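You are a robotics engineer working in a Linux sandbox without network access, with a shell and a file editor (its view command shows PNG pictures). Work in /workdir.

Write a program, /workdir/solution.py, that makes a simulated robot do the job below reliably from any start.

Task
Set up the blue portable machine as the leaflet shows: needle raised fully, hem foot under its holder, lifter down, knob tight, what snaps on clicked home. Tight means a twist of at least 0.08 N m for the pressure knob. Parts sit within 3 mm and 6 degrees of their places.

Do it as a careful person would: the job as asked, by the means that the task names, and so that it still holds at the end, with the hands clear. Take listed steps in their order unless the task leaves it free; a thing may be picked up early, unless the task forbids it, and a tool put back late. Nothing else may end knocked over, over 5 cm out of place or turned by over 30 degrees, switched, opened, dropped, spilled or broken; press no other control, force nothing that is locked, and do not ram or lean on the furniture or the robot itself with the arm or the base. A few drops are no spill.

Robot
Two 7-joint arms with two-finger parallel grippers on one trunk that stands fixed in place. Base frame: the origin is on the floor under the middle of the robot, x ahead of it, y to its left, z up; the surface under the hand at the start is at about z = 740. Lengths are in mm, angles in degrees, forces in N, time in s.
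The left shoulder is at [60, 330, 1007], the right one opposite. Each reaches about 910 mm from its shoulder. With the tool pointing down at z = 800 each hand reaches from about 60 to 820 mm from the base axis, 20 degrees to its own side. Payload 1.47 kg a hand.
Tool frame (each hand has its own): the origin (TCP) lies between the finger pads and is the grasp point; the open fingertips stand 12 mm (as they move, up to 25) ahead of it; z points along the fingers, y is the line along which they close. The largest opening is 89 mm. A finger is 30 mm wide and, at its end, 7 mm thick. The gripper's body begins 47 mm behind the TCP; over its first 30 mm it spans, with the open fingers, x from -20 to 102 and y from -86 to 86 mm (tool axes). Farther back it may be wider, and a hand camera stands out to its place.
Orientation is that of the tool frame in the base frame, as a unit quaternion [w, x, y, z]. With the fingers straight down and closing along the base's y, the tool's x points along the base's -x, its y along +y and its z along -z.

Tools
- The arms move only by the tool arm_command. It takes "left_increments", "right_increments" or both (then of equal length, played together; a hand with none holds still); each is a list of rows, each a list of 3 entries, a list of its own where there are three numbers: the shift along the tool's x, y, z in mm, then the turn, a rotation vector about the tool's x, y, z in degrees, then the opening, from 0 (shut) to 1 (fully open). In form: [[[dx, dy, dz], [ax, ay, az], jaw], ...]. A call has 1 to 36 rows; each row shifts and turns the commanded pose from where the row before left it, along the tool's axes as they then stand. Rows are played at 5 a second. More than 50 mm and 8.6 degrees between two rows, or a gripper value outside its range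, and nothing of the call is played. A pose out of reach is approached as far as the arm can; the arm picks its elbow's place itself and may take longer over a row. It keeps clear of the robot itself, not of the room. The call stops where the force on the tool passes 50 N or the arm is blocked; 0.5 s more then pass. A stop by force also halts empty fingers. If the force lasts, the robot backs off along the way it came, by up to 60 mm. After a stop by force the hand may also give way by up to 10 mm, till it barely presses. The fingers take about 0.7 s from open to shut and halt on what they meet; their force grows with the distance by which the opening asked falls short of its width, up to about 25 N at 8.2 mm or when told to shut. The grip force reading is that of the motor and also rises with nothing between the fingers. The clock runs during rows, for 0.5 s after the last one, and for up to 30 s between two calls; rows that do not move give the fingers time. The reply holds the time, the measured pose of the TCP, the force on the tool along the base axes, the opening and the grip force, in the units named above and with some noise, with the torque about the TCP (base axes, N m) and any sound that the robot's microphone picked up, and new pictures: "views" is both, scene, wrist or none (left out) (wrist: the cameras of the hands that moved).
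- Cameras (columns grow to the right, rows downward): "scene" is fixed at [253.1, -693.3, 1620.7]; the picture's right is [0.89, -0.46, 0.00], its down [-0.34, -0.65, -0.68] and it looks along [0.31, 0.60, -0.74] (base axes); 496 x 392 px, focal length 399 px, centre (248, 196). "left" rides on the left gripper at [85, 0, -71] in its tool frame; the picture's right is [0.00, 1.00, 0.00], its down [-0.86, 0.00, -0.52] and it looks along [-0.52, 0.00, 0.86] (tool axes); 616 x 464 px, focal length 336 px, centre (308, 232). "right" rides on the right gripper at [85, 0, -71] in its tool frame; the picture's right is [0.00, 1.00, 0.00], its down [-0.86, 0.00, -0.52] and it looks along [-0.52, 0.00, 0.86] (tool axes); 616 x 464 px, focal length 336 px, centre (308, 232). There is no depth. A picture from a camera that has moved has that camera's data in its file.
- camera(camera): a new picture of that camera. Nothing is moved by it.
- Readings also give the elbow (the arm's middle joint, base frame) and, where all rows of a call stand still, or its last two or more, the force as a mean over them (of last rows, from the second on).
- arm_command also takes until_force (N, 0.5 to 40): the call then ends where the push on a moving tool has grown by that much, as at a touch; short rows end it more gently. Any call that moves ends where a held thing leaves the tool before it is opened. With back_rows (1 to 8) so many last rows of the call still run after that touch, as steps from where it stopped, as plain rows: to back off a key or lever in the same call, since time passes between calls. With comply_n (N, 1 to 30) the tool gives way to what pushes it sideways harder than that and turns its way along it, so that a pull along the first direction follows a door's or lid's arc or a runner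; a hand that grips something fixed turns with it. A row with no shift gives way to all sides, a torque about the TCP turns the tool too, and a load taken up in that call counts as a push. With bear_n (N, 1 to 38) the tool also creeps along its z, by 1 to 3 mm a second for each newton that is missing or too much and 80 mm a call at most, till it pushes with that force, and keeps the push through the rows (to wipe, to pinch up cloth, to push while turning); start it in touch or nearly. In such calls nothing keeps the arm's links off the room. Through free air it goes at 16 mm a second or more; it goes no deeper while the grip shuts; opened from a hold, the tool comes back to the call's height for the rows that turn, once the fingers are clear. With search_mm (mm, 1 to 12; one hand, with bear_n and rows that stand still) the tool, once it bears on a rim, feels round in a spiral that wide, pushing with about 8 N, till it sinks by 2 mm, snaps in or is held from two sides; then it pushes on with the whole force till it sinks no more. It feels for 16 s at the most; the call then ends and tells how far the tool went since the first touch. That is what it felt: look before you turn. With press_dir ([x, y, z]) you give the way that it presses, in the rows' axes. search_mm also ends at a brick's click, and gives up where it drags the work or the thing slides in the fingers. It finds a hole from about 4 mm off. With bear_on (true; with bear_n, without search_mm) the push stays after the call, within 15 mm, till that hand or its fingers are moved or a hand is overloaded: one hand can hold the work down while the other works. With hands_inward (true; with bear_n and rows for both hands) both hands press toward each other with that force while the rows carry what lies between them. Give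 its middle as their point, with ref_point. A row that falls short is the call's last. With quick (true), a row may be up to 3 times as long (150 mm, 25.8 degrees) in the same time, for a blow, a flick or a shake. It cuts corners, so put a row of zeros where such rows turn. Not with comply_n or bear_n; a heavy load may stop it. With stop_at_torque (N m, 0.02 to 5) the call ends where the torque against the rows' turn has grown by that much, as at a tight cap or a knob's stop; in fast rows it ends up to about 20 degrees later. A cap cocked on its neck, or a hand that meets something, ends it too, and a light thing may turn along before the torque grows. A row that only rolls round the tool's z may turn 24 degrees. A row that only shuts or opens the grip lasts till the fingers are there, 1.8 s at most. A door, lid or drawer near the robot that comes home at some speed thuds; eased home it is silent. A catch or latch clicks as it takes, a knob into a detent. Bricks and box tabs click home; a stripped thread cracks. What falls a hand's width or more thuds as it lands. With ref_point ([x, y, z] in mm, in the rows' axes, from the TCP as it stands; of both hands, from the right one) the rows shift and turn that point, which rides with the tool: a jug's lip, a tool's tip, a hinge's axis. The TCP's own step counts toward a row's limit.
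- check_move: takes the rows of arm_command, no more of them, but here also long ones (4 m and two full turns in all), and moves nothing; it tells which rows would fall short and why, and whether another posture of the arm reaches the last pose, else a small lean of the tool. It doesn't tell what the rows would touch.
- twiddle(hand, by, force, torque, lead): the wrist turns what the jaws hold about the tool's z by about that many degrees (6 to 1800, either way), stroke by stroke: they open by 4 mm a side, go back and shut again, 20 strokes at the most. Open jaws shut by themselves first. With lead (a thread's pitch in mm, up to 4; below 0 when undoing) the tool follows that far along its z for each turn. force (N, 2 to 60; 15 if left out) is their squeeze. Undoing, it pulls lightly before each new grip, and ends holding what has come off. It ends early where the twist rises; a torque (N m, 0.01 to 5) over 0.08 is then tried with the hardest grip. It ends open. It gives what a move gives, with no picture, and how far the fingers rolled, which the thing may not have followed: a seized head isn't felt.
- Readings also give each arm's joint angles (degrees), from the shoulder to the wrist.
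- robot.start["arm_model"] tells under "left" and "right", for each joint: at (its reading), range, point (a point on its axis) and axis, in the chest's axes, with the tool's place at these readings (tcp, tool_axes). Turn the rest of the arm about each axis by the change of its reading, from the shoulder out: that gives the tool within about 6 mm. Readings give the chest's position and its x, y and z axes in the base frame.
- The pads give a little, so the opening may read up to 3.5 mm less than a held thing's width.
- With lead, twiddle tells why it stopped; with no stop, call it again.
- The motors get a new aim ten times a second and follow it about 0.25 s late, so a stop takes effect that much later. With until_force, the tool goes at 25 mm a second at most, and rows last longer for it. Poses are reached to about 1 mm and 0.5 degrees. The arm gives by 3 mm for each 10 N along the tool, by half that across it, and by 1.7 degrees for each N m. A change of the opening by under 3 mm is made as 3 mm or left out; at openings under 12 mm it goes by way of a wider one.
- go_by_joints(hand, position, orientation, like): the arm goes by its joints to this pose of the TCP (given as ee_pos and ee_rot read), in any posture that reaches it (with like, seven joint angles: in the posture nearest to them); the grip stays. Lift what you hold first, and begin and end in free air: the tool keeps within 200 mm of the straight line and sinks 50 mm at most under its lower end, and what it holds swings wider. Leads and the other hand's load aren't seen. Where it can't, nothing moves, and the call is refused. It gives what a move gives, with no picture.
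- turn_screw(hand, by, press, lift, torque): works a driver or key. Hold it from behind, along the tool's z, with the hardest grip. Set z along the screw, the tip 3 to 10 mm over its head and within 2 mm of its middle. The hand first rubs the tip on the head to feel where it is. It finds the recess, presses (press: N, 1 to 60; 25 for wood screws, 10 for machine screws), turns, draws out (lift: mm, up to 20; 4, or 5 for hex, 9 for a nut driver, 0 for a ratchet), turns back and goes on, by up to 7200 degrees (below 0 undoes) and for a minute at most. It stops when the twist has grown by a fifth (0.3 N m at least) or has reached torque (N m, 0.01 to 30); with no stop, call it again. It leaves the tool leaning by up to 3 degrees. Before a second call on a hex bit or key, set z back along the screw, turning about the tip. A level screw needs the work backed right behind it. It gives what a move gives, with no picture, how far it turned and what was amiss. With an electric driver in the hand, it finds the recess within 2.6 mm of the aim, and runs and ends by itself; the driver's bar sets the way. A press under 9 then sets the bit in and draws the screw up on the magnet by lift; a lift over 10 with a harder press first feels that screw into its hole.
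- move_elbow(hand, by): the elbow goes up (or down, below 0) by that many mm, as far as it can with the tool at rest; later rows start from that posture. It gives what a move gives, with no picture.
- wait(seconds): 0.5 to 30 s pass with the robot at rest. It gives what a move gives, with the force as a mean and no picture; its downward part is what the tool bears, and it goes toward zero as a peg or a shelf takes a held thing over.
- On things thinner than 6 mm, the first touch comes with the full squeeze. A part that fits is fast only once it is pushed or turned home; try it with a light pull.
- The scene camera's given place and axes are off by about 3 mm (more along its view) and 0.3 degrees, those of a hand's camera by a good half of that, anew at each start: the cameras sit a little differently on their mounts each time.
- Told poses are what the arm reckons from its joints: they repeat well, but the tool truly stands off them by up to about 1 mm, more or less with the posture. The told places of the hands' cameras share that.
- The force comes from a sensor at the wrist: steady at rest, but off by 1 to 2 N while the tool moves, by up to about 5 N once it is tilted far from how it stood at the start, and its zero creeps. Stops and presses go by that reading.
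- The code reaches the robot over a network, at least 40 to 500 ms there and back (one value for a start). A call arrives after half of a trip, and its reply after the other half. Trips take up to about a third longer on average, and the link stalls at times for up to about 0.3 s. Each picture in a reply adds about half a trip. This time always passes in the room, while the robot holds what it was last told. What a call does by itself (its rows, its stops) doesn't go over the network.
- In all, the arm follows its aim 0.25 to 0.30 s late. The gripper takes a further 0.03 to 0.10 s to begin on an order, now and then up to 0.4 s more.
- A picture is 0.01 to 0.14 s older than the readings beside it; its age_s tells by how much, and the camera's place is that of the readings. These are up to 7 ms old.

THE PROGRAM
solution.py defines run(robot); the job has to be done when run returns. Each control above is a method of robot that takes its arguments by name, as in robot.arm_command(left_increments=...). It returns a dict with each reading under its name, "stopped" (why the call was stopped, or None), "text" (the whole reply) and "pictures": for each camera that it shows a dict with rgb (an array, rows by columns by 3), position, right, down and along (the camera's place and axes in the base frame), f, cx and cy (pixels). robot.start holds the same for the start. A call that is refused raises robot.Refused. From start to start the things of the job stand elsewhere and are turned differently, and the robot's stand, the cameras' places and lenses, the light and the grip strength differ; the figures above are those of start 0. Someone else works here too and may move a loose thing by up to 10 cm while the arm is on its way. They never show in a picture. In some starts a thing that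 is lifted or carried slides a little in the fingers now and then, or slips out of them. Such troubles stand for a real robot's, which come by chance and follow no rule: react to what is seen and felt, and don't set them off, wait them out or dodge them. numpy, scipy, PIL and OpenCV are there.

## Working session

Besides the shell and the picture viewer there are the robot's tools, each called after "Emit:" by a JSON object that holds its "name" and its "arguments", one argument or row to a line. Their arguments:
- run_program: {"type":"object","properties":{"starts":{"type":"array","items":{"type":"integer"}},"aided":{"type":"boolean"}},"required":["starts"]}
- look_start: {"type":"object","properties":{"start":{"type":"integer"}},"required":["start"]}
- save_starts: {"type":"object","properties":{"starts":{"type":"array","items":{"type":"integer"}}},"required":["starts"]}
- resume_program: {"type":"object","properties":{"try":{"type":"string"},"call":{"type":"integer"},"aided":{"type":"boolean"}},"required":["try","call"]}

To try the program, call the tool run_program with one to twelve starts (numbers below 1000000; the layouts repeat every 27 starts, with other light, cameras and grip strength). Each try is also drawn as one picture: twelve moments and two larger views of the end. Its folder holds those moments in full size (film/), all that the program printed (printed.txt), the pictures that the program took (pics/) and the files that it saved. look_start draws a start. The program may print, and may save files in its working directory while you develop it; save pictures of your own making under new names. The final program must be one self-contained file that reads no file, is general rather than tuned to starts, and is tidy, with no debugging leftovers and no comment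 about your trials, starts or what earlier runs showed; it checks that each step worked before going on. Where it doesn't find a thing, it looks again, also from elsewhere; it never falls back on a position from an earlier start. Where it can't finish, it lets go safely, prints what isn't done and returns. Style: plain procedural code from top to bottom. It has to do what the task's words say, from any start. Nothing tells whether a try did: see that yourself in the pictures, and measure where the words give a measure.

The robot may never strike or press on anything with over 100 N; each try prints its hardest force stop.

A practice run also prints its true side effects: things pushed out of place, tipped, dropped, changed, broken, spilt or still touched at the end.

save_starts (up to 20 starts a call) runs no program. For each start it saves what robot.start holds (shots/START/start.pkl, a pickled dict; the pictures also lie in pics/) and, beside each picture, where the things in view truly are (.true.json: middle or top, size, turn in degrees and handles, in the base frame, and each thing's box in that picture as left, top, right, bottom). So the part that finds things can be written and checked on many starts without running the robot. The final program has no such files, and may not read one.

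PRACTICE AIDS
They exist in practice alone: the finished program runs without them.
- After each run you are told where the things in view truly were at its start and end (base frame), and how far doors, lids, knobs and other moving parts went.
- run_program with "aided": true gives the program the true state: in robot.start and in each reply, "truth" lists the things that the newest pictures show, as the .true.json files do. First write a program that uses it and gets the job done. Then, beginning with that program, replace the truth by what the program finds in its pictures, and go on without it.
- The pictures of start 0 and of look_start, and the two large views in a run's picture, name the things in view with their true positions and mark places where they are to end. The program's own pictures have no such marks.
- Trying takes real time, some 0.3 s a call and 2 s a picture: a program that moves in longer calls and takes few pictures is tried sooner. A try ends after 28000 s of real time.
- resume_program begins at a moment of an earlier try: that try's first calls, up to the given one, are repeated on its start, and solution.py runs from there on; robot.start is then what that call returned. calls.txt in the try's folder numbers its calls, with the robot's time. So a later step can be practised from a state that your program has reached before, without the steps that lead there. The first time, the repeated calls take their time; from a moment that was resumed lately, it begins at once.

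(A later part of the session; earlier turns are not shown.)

View /workdir/tmp/m1.png

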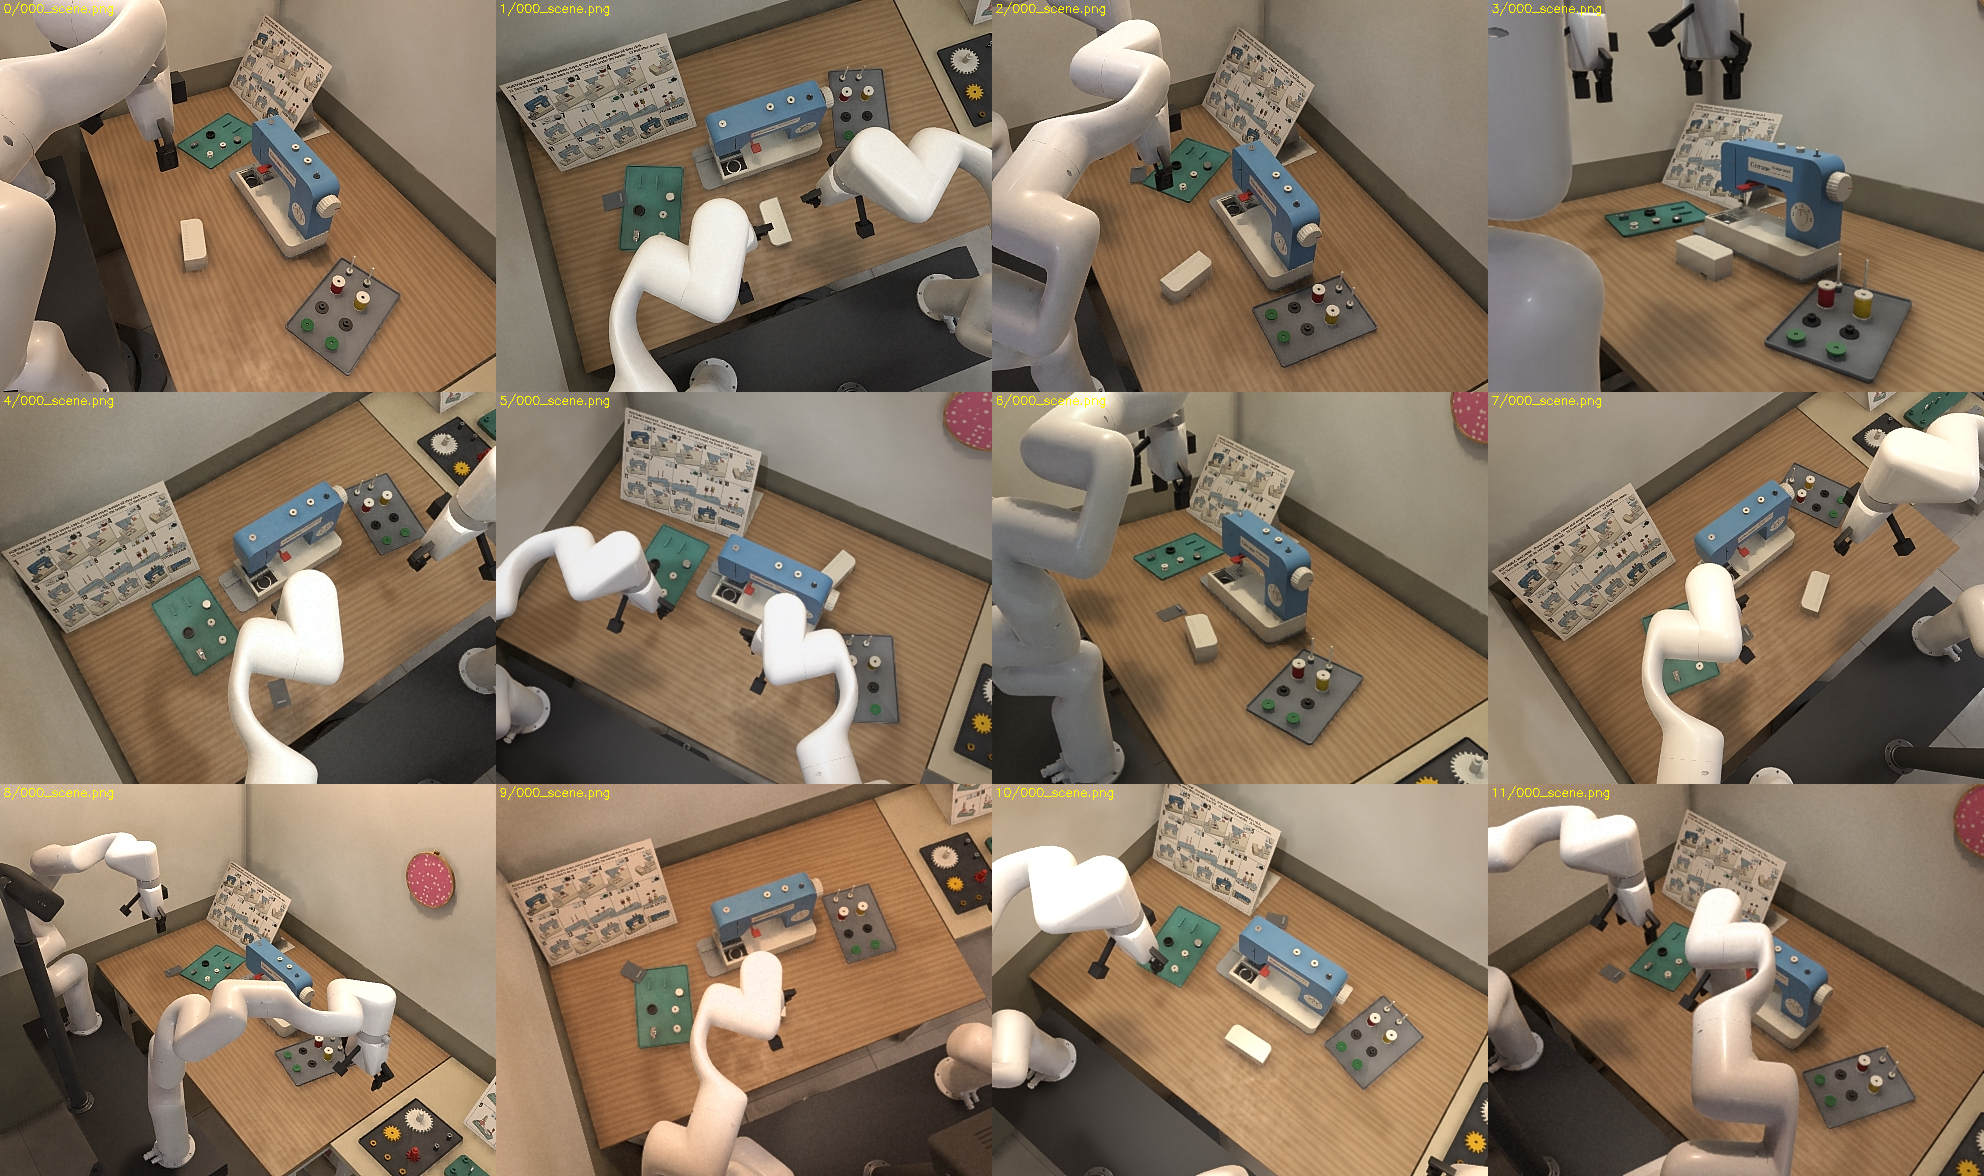

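View /workdir/tmp/m2.png

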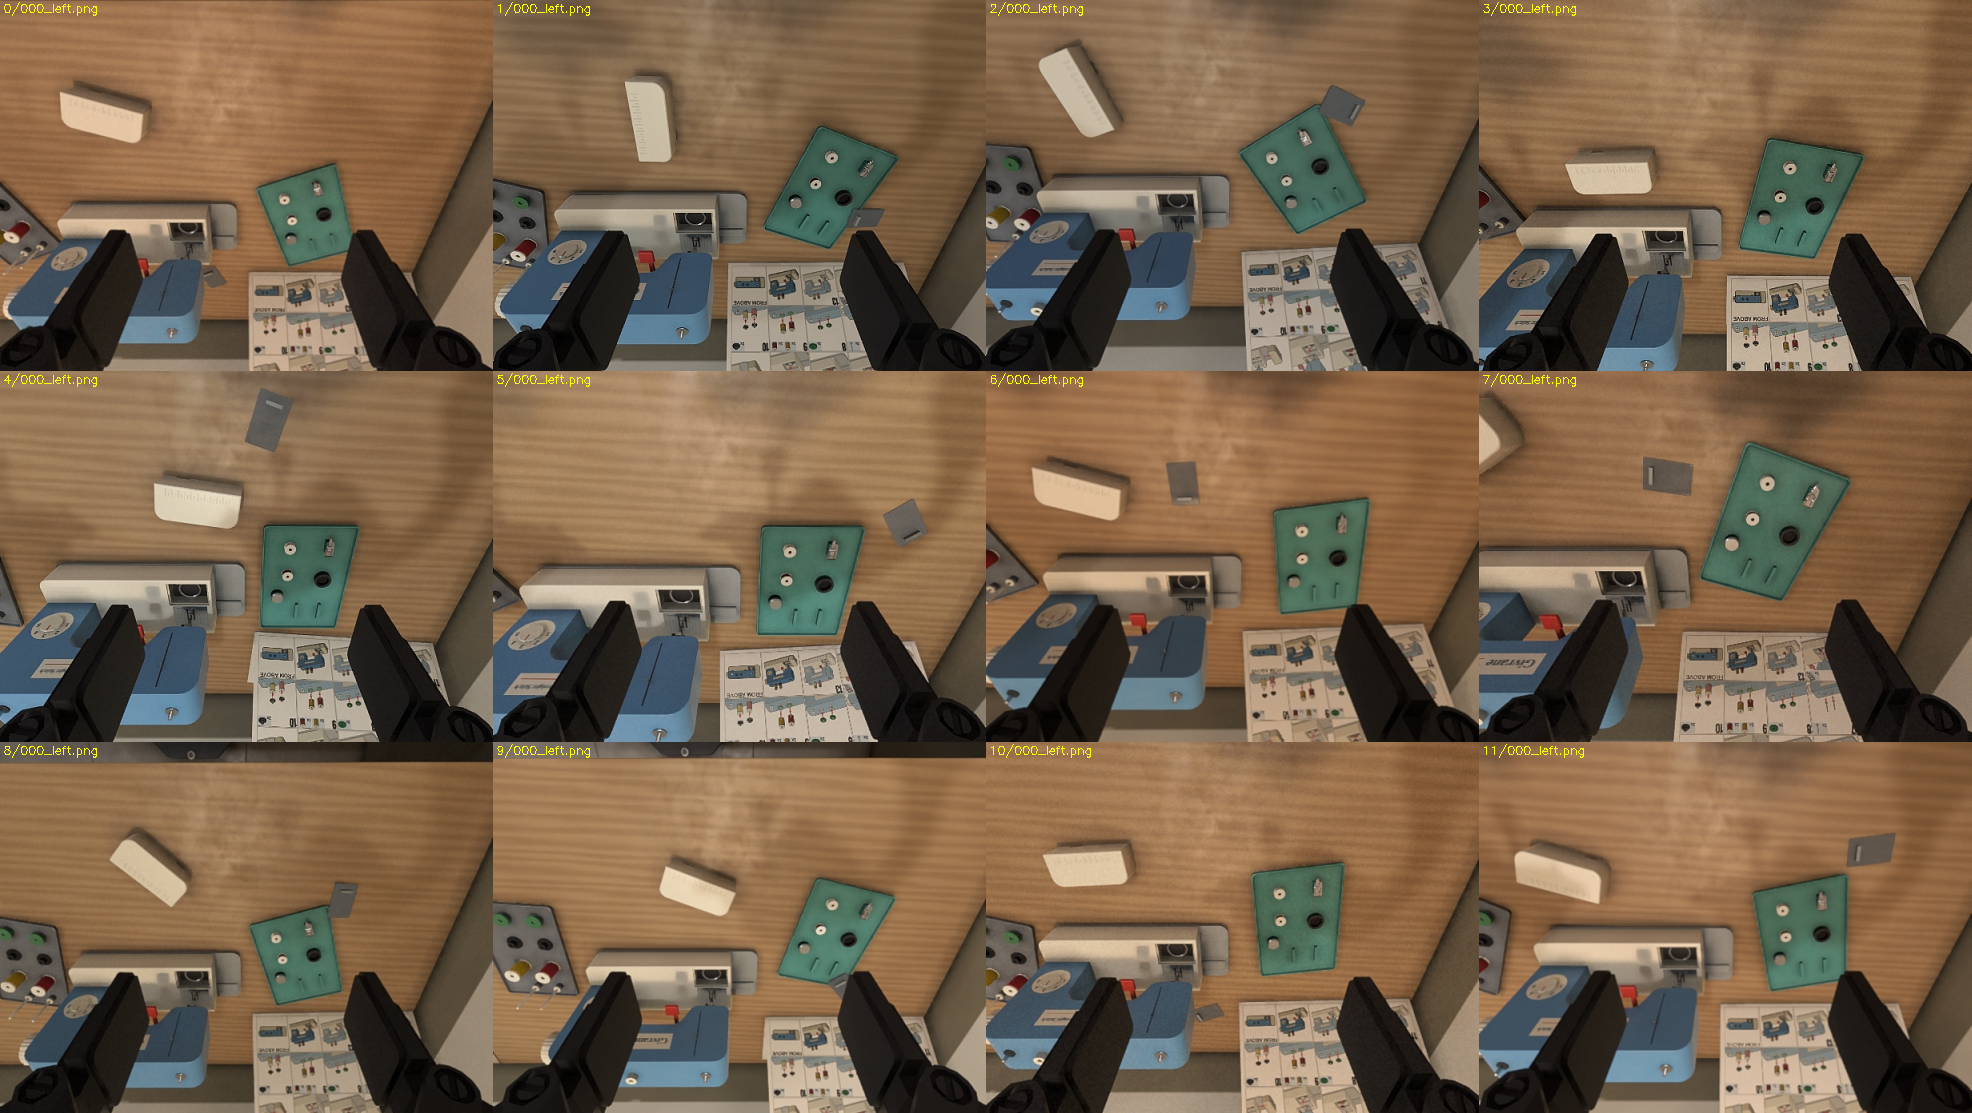

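```bash
cd /workdir; cat > lib0.py <<'E'
import numpy as np, cv2, pickle, time
from scipy.spatial.transform import Rotation as Rot

def A(*v): return np.array(v, float)
def unit(v): return np.asarray(v, float) / np.linalg.norm(v)
def rot(axis, deg): return Rot.from_rotvec(unit(axis) * np.radians(deg)).as_matrix()
X, Y, Z = np.eye(3)
DOWN = np.diag([-1., 1., -1.])
CAM_AT = A(85, 0, -71)
CAM_ALONG = unit([-0.5165, 0, 0.8563])
S = {}

def note(reply):
    for h in ('left', 'right'):
        if h + '_ee_pos' in reply:
            q = reply[h + '_ee_rot']
            S[h + 'p'] = np.array(reply[h + '_ee_pos'], float)
            S[h + 'R'] = Rot.from_quat([q[1], q[2], q[3], q[0]]).as_matrix()
    S['last'] = reply
    return reply

def begin(robot):
    S['robot'] = robot
    note(robot.start)
    for h in ('left', 'right'):
        S[h + 'j'] = min(1, robot.start[h + '_grip_width'] / 88.7)

def rows_to(h, way, step=45., turn=8.):
    p, R = S[h + 'p'], S[h + 'R']
    rows = []
    for q, Q, jaw in way:
        rv = Rot.from_matrix(R.T @ Q).as_rotvec()
        n = max(1, int(np.ceil(max(np.linalg.norm(q - p) / step, np.degrees(np.linalg.norm(rv)) / turn))))
        d = (q - p) / n
        for i in range(n):
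            rows.append([(R.T @ d).tolist(), np.degrees(rv / n).tolist(), float(jaw)])
            R = R @ Rot.from_rotvec(rv / n).as_matrix()
        p = q
    return rows

def move(h, p=None, R=None, jaw=None, step=45., turn=8., views='none', still=0, **kw):
    p = S[h + 'p'] if p is None else np.array(p, float)
    R = S[h + 'R'] if R is None else R
    jaw = S[h + 'j'] if jaw is None else jaw
    S[h + 'j'] = jaw
    rows = rows_to(h, [(p, R, jaw)], step, turn) + [[[0, 0, 0], [0, 0, 0], jaw]] * still
    while rows:
        part, rows = rows[:36], rows[36:]
        r = note(S['robot'].arm_command(**{h + '_increments': part}, views='none' if rows else views, **kw))
        if r['stopped']: break
    print(h, 'to', p.round(1), 'at', S[h + 'p'], 'ang %.1f' % np.degrees(Rot.from_matrix(R.T @ S[h + 'R']).magnitude()),
          'F', r[h + '_ft_force'], 'T', r[h + '_ft_torque'], 'w', r[h + '_grip_width'], r[h + '_grasp_force'], 'J', r[h + '_joint angles'], 'stop', r['stopped'], 't', r['clock'])
    return r

def pose_for_view(target, dist, R):
    return np.array(target, float) - R @ CAM_ALONG * dist - R @ CAM_AT

def cam(h):
    return S['robot'].camera(camera=h)['pictures'][h]
E
cat > geo.py <<'E'
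import numpy as np, json, cv2
def load(f):
    f=f.replace('.png','').replace('.json','')
    d=json.load(open(f+'.json'))
    c={k:np.array(v,float) if isinstance(v,list) else v for k,v in d.items()}
    c['rgb']=cv2.imread(f+'.png')[:,:,::-1].copy()
    return c
def ray(c,u,v):
    d=c['along']+c['right']*(u-c['cx'])/c['f']+c['down']*(v-c['cy'])/c['f']
    return d/np.linalg.norm(d)
def onplane(c,u,v,val,ax=2):
    d=ray(c,u,v); return c['position']+d*(val-c['position'][ax])/d[ax]
def proj(c,P):
    P=np.asarray(P,float)-c['position']
    z=P@c['along']
    return np.stack([c['cx']+c['f']*(P@c['right'])/z,c['cy']+c['f']*(P@c['down'])/z],-1)
def tri(obs):
    M=np.zeros((3,3));b=np.zeros(3)
    for c,u,v in obs:
        d=ray(c,u,v);Q=np.eye(3)-np.outer(d,d);M+=Q;b+=Q@c['position']
    p=np.linalg.solve(M,b)
    return p,[np.round(proj(c,p)-[u,v],1).tolist() for c,u,v in obs]
E
python3 - <<'E'
from geo import *
c=load('shots/0/pics/000_scene');l=load('shots/0/pics/000_left')
print(onplane(l,311,340,745), onplane(l,515,340,745))
for uv in [(232,83),(303,123)]: print(onplane(c,*uv,745))
for uv in [(265,15),(333,62)]: 
    for z in (880,920,960,1000): print(z,onplane(c,*uv,z))
E
```

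```text
[824.44221341 164.14531417 745.        ] [824.86693426 587.27542128 745.        ]
[850.76895388 596.61310825 745.        ]
[961.5513143  243.40769977 745.        ]
880 [1119.86669811  815.95013151  880.        ]
920 [1073.05872197  734.44614169  920.        ]
960 [1026.25074584  652.94215187  960.        ]
1000 [ 979.4427697   571.43816205 1000.        ]
880 [1146.06335424  354.37956345  880.        ]
920 [1097.84068086  297.80175524  920.        ]
960 [1049.61800749  241.22394704  960.        ]
1000 [1001.39533411  184.64613883 1000.        ]
```

```bash
cd /workdir; cat > e1.py <<'E'
def run(robot):
    begin(robot)
    R = rot(Y, -30) @ DOWN
    up = unit([0.57, 0, 0.82]); o = A(828, 375, 745)
    move('left', A(450, 300, 1150), R)
    move('left', pose_for_view(o + up * 190, 380, R), R, views='wrist')
    for s in (300, 220, 130):
        for y in ((130, 0, -130) if s != 220 else (-130, 0, 130)):
            move('left', pose_for_view(o + up * s + Y * y, 190, R), R, views='wrist')
    move('left', A(450, 200, 1150), DOWN)
E
cat lib0.py e1.py > solution.py
```

```text
(no output)
```

Emit:
{"name": "run_program", "arguments": {
  "starts": [0]
}}

```text
start 0: the program ran to its end; ended at 20 s after 12 calls; force stops 0; side effects: none; picture: runs/003_start0/film.png
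truly, at the start (base frame, mm): bobbin case middle [637.0, 330.0, 750.0], turned -69.0 degrees; wound bobbin middle [652.0, 260.0, 750.0], turned -69.0 degrees; bed extension middle [412.0, -81.0, 765.0], turned 164.0 degrees; rolled hem foot middle [566.0, 304.0, 758.0], turned -69.0 degrees; spool felt middle [559.0, -401.0, 754.0], turned -67.0 degrees; cotton reel middle [675.0, -353.0, 765.0], turned -67.0 degrees; spool felt middle [584.0, -461.0, 754.0], turned -67.0 degrees; cotton reel middle [700.0, -413.0, 765.0], turned -67.0 degrees; hook cover middle [853.0, 69.0, 746.0], turned -155.0 degrees; unwound bobbin middle [596.0, 239.0, 750.0], turned -69.0 degrees; pressure knob middle [707.0, 263.0, 752.0], turned -69.0 degrees; spool post middle [730.0, -330.0, 784.0], turned -67.0 degrees; spool cap middle [616.0, -377.0, 751.0], turned -67.0 degrees; spool post middle [749.0, -376.0, 784.0], turned -67.0 degrees; spool cap middle [641.0, -437.0, 751.0], turned -67.0 degrees; balance wheel middle [698.0, -239.0, 926.0], turned to -0.0 degrees (shut 0.0, open 200.0)
truly, at the end (base frame, mm): bobbin case middle [637.0, 330.0, 750.0], turned -69.0 degrees; wound bobbin middle [652.0, 260.0, 750.0], turned -69.0 degrees; bed extension middle [412.0, -81.0, 765.0], turned 164.0 degrees; rolled hem foot middle [566.0, 304.0, 758.0], turned -69.0 degrees; spool felt middle [559.0, -401.0, 754.0], turned -67.0 degrees; cotton reel middle [675.0, -353.0, 765.0], turned -67.0 degrees; spool felt middle [584.0, -461.0, 754.0], turned -67.0 degrees; cotton reel middle [700.0, -413.0, 765.0], turned -67.0 degrees; hook cover middle [853.0, 69.0, 746.0], turned -155.0 degrees; unwound bobbin middle [596.0, 239.0, 750.0], turned -69.0 degrees; pressure knob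 middle [707.0, 263.0, 752.0], turned -69.0 degrees; spool post middle [730.0, -330.0, 784.0], turned -67.0 degrees; spool cap middle [616.0, -377.0, 751.0], turned -67.0 degrees; spool post middle [749.0, -376.0, 784.0], turned -67.0 degrees; spool cap middle [641.0, -437.0, 751.0], turned -67.0 degrees; foot lifter middle [661.0, -26.0, 890.0], turned to 0.1 degrees (shut 0.0, open 50.0)
truly, parts that move: balance wheel turns from 0 (shut) to 200 (open) degrees: -0 at the start, -0 to -0 on the way, -0 at the end; foot lifter turns from 0 (shut) to 50 (open) degrees: 0.1 at the start, 0.1 to 0.1 on the way, 0.1 at the end
left to [ 450.  300. 1150.] at [ 449.8  300.  1150.4] ang 0.3 F [0.3, -0.5, 0.1] T [0.07, 0.04, 0.04] w 88.7 0.1 J [51.4, -46.8, -28.2, 129.9, -35.9, 67.6, -147.2] stop None t 1.5
left to [ 712.9  375.  1065.7] at [ 713.8  374.3 1066.8] ang 0.2 F [-0.4, 0.3, -0.1] T [-0.03, -0.06, -0.02] w 88.7 0.1 J [118.5, -29.6, -108.8, 94.0, -37.9, 48.3, -161.7] stop None t 3.7
left to [ 942.   505.  1064.2] at [ 840.5  447.5 1065. ] ang 0.4 F [0.1, -0.2, -0.3] T [0.01, -0.01, -0.01] w 88.7 0.0 J [152.2, -64.8, -102.5, 32.1, -68.2, 74.6, -175.3] stop None t 5.8
left to [ 942.   375.  1064.2] at [ 841.5  447.2 1064.4] ang 0.5 F [0.3, -0.3, 0.0] T [0.04, 0.04, 0.03] w 88.7 0.1 J [152.9, -65.0, -102.7, 31.1, -68.3, 74.7, -175.5] stop None t 6.8
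left to [ 942.   245.  1064.2] at [ 848.2  429.6 1063.8] ang 0.7 F [0.1, 0.0, -0.4] T [0.0, -0.01, -0.01] w 88.7 0.1 J [157.8, -69.1, -88.3, 25.2, -84.8, 79.1, -175.2] stop None t 8.2
left to [896.3 245.  998.5] at [ 863.   363.7 1040.7] ang 0.5 F [0.2, -0.5, 0.3] T [0.05, 0.04, 0.04] w 88.7 0.0 J [166.0, -71.1, -89.7, 21.3, -87.4, 77.5, -171.7] stop None t 9.4
left to [896.3 375.  998.5] at [ 863.5  365.6 1038.8] ang 0.6 F [-0.2, 0.0, -0.2] T [0.0, -0.04, 0.0] w 88.7 0.2 J [166.1, -71.2, -89.8, 21.0, -87.4, 77.3, -171.8] stop None t 10.4
left to [896.3 505.  998.5] at [ 864.4  372.5 1035.9] ang 0.7 F [0.2, -0.3, -0.4] T [0.04, 0.0, 0.02] w 88.7 0.1 J [165.6, -71.6, -89.7, 20.8, -87.3, 77.0, -172.4] stop None t 11.5
left to [845.  505.  924.6] at [848.4 481.9 941.3] ang 0.5 F [0.2, 0.0, -0.1] T [-0.01, 0.02, -0.01] w 88.7 0.1 J [139.9, -77.3, -93.6, 49.2, -83.3, 65.9, -170.3] stop stopped in row 4 (left hand): the arm was blocked (forearm on something outside); the commanded pose is now the measured one t 13.3
left to [845.  375.  924.6] at [845.5 377.  925.5] ang 0.1 F [-0.1, -0.3, 0.1] T [0.03, -0.01, 0.02] w 88.7 0.1 J [141.9, -75.7, -96.3, 60.3, -86.4, 64.1, -155.7] stop None t 14.9
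left to [845.  245.  924.6] at [845.6 248.2 923.8] ang 0.6 F [0.4, 0.4, -0.3] T [-0.01, 0.01, -0.02] w 88.7 0.0 J [154.3, -74.1, -99.3, 58.5, -88.7, 65.7, -144.3] stop None t 16.3
left to [ 450.  200. 1150.] at [ 447.4  200.6 1150.1] ang 0.6 F [-0.3, -0.8, -0.3] T [0.11, -0.04, 0.0] w 88.7 0.1 J [119.1, -49.5, -56.1, 95.5, -42.7, 110.7, -123.6] stop None t 19.5
```

```bash
cd /workdir; ls runs/003_start0 runs/003_start0/pics; cat runs/003_start0/calls.txt | cut -c1-200; python3 - <<'E'
import cv2,glob,numpy as np
fs=sorted(glob.glob('runs/003_start0/pics/*left.png'))
ims=[cv2.imread(f)[::-1,::-1] for f in fs][-10:]
ims+= [ims[0]*0]*(12-len(ims))
cv2.imwrite('tmp/m.png',np.vstack([np.hstack(ims[i:i+3]) for i in range(0,12,3)]))
E
```

```text
runs/003_start0:
calls.txt
film
film.png
pics
printed.txt
solution.py

runs/003_start0/pics:
000_left.json
000_left.png
000_right.json
000_right.png
000_scene.json
000_scene.png
002_left.json
002_left.png
003_left.json
003_left.png
005_left.json
005_left.png
006_left.json
006_left.png
007_left.json
007_left.png
008_left.json
008_left.png
009_left.json
009_left.png
011_left.json
011_left.png
012_left.json
012_left.png
013_left.json
013_left.png
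1 1.5 s arm_command
2 3.7 s arm_command
3 5.8 s arm_command
4 6.8 s arm_command
5 8.2 s arm_command
6 9.4 s arm_command
7 10.4 s arm_command
8 11.5 s arm_command
9 13.3 s arm_command
10 14.9 s arm_command
11 16.3 s arm_command
12 19.5 s arm_command
```

View /workdir/tmp/m.png

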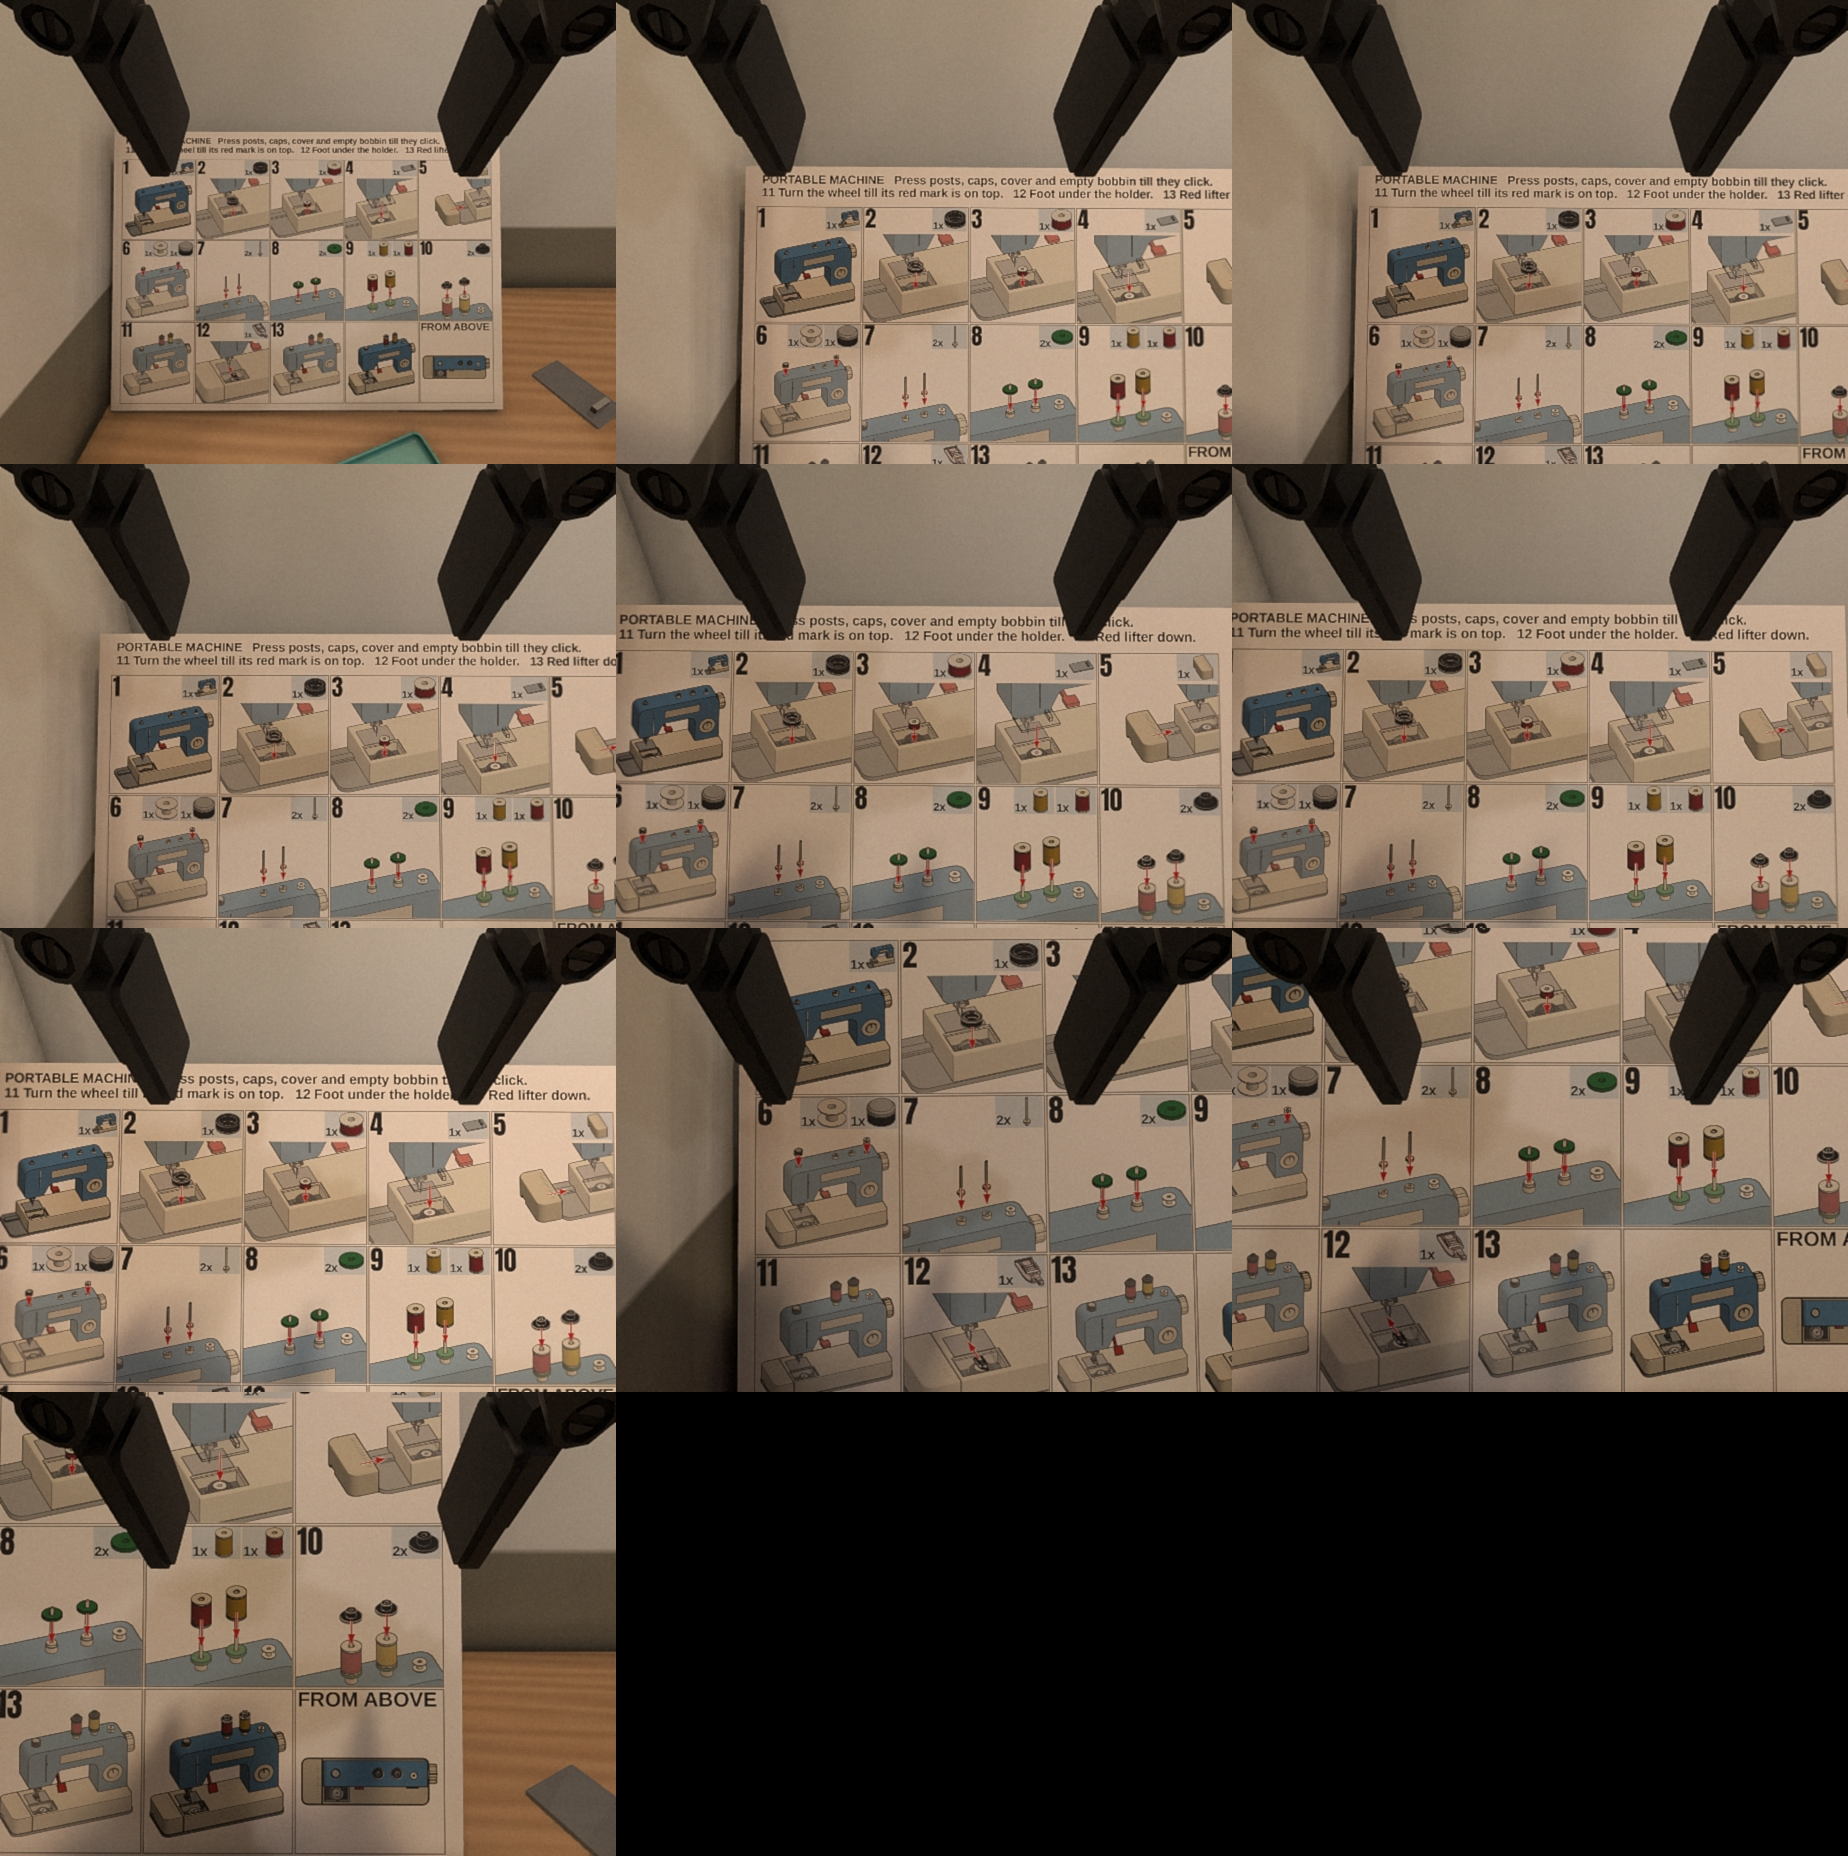

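```bash
cd /workdir; python3 - <<'E'
import cv2,glob,numpy as np
def cr(n,x0,y0,x1,y1,s=4):
    im=cv2.imread(f'runs/003_start0/pics/{n:03d}_left.png')[::-1,::-1][y0:y1,x0:x1]
    im=np.clip(im*1.5,0,255).astype(np.uint8)
    return cv2.resize(im,(600,600),interpolation=cv2.INTER_CUBIC)
a=[cr(11,285,10,435,165),cr(12,240,0,390,140),cr(13,145,0,295,135),cr(13,295,0,445,135),cr(11,285,320,435,464),cr(13,295,310,445,460)]
cv2.imwrite('tmp/m.png',np.vstack([np.hstack(a[:3]),np.hstack(a[3:])]))
E
```

```text
(no output)
```

View /workdir/tmp/m.png

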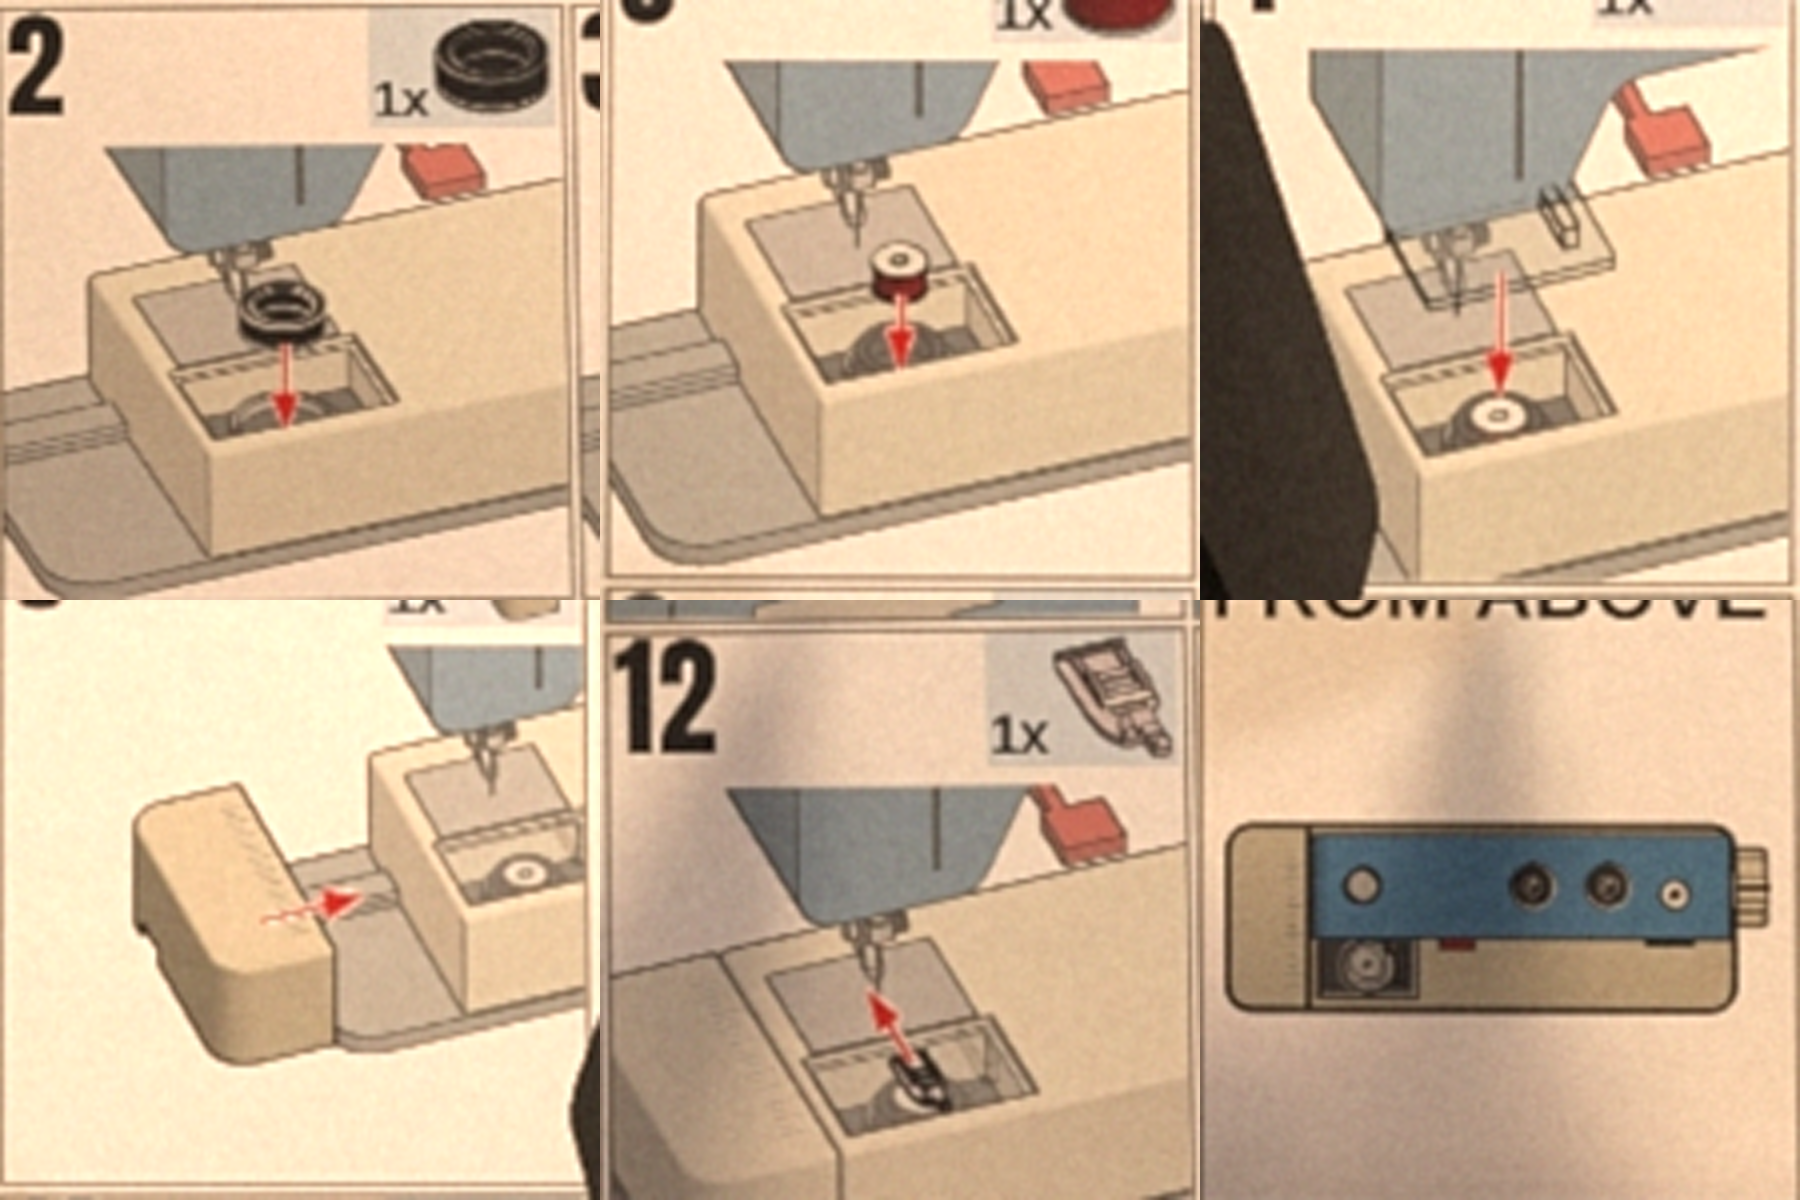

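```bash
cd /workdir; cat > kin.py <<'E'
import numpy as np, pickle
from scipy.spatial.transform import Rotation as Rot
st=pickle.load(open('/workdir/shots/0/start.pkl','rb'))
M=st['arm_model']; CH=np.array(st['chest position'])
def fk(h,q,full=False):
    m=M[h]; R=np.eye(3); t=np.zeros(3); pts=[];axs=[]
    for i in range(7):
        a=np.array(m['axis'][i]);a/=np.linalg.norm(a);p=np.array(m['point'][i])
        pts.append(R@p+t+CH);axs.append(R@a)
        Q=Rot.from_rotvec(a*np.radians(q[i]-m['at'][i])).as_matrix()
        t=R@(p-Q@p)+t;R=R@Q
    P=R@np.array(m['tcp'])+t+CH; T=R@np.array(m['tool_axes']).T
    return (P,T,np.array(pts),np.array(axs)) if full else (P,T)
def ik(h,P,T,q0,it=100):
    q=np.array(q0,float); rng=np.array(M[h]['range'])
    for k in range(it):
        p,t,pts,axs=fk(h,q,True)
        e=np.r_[P-p,200*Rot.from_matrix(T@t.T).as_rotvec()]
        if np.linalg.norm(e)<0.2: break
        J=np.vstack([np.cross(axs,p-pts).T,200*axs.T])
        dq=np.degrees(J.T@np.linalg.solve(J@J.T+100*np.eye(6),e))
        dq*=min(1,10/np.abs(dq).max())
        q=np.clip(q+dq,rng[:,0],rng[:,1])
    return q,np.linalg.norm(e)
if __name__=='__main__':
    print(fk('left',[141.9, -75.7, -96.3, 60.3, -86.4, 64.1, -155.7],True))
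    print(fk('left',[139.9, -77.3, -93.6, 49.2, -83.3, 65.9, -170.3],True))
    print(fk('left',[0,0,0,0,0,0,0],True))
    print(fk('right',[0,0,0,0,0,0,0],True))
E
python3 kin.py
python3 - <<'E'
from geo import *
l=load('shots/0/pics/000_left');r=load('shots/0/pics/000_right');s=load('shots/0/pics/000_scene')
print('knob screw',tri([(l,215,416),(s,271,123)]))
print('sock1',tri([(r,362,404),(s,296,148)]))
print('sock2',tri([(r,322,404),(s,308,160)]))
print('pit',tri([(r,415,275),(l,235,285),(s,253,179)]))
E
```

```text
(array([844.98664231, 377.63609906, 925.13403512]), array([[-8.66756287e-01, -1.56677682e-03,  4.98732133e-01],
       [-7.80079070e-04,  9.99998832e-01,  1.78605899e-03],
       [-4.98733747e-01,  1.15770288e-03, -8.66755173e-01]]), array([[  59.9       ,  330.        , 1006.8       ],
       [  59.9       ,  330.        , 1006.8       ],
       [ 283.27370554,  505.19655756, 1079.15913137],
       [ 316.58033985,  465.07590075, 1073.54566471],
       [ 661.78059232,  408.41670792, 1104.5345588 ],
       [ 661.78059232,  408.41670792, 1104.5345588 ],
       [ 770.30708574,  377.34343613, 1054.99152693]]), array([[ 0.        ,  0.        , -1.        ],
       [ 0.61702583, -0.7869429 ,  0.        ],
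       [-0.76259364, -0.59790314, -0.24690642],
       [ 0.12541674,  0.23785022, -0.96317076],
       [-0.92902978,  0.36879658, -0.02987894],
       [ 0.35528988,  0.91172085,  0.20623821],
       [-0.49873177, -0.00178606,  0.86675454]]))
(array([848.49374428, 481.88213144, 941.29488657]), array([[-0.86498743,  0.00631083,  0.50175649],
       [ 0.00902025,  0.99995563,  0.0029735 ],
       [-0.50171486,  0.00709668, -0.86500465]]), array([[  59.9       ,  330.        , 1006.8       ],
       [  59.9       ,  330.        , 1006.8       ],
       [ 278.4841496 ,  514.11552912, 1071.20443681],
       [ 312.77521552,  474.56722348, 1067.95415689],
       [ 659.90538509,  494.61184702, 1117.27604293],
       [ 659.90538509,  494.61184702, 1117.27604293],
       [ 773.36087819,  481.41124595, 1070.89010522]]), array([[ 0.        ,  0.        , -1.        ],
       [ 0.64411386, -0.76492962,  0.        ],
       [-0.74624702, -0.62835023, -0.21975299],
       [ 0.12731482,  0.18936494, -0.97361792],
       [-0.98220455,  0.1607323 , -0.09715631],
       [ 0.15199776,  0.9841386 ,  0.09147623],
       [-0.50175613, -0.0029735 ,  0.86500402]]))
(array([ -41.2716393 ,  329.95388513, 1889.13217956]), array([[-1.00000121e+00,  5.83111446e-05,  5.93769958e-05],
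       [-5.88569650e-05, -1.00000073e+00,  7.03078336e-05],
       [ 5.88311629e-05,  7.15143704e-05,  1.00000073e+00]]), array([[  59.9       ,  330.        , 1006.8       ],
       [  59.9       ,  330.        , 1006.8       ],
       [  59.89827766,  329.95765888, 1299.75987473],
       [ 112.34355582,  330.00111318, 1299.79004476],
       [  34.81977516,  329.96222899, 1642.31574003],
       [  34.81977516,  329.96222899, 1642.31574003],
       [ -41.24534311,  329.96849379, 1739.33201569]]), array([[ 0.00000000e+00,  0.00000000e+00, -1.00000000e+00],
       [ 1.27663305e-05,  1.00000000e+00,  0.00000000e+00],
       [ 9.55533824e-05, -2.43416389e-05, -9.99999995e-01],
       [-4.24383917e-05,  9.99999999e-01,  1.60130204e-05],
       [-3.54557890e-05, -2.99884473e-06, -9.99999999e-01],
       [-6.33028086e-05,  9.99999998e-01, -5.46660524e-06],
       [-5.93769525e-05, -7.03077823e-05, -9.99999996e-01]]))
(array([ -41.15369084, -330.08530859, 1889.09875962]), array([[-1.00000031e+00, -3.41018569e-05, -1.60167296e-04],
       [ 3.40836121e-05, -1.00000036e+00, -7.33696387e-05],
       [-1.60404840e-04, -7.32951247e-05,  1.00000003e+00]]), array([[  59.9       , -330.        , 1006.8       ],
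       [  59.9       , -330.        , 1006.8       ],
       [  59.84686196, -330.02069894, 1299.77949885],
       [ 112.38789072, -329.93540727, 1299.83447274],
       [  34.85402854, -329.948658  , 1642.30098211],
       [  34.85402854, -329.948658  , 1642.30098211],
       [ -41.14471994, -330.01926931, 1739.29874107]]), array([[ 0.00000000e+00,  0.00000000e+00,  1.00000000e+00],
       [ 2.36564220e-05,  1.00000000e+00,  0.00000000e+00],
       [-9.06978689e-05, -8.07837279e-07,  9.99999996e-01],
       [-2.24021425e-05,  9.99999999e-01,  3.05835886e-05],
       [-6.31462513e-05, -2.90350257e-05,  9.99999998e-01],
       [ 5.25772785e-05,  9.99999997e-01,  6.12283937e-05],
       [-1.60167288e-04, -7.33696350e-05,  9.99999984e-01]]))
knob screw (array([701.25061613,  36.90294305, 975.505926  ]), [[-0.2, -0.8], [0.1, -0.4]])
sock1 (array([698.95382768, -88.42185897, 984.87982112]), [[-0.2, -0.3], [0.0, -0.2]])
sock2 (array([ 698.74883005, -140.9877258 ,  986.32983281]), [[0.3, 0.6], [-0.1, 0.4]])
pit (array([645.66123261,  33.16601718, 785.07223425]), [[2.8, 2.3], [-0.6, 0.9], [-0.4, 2.2]])
```

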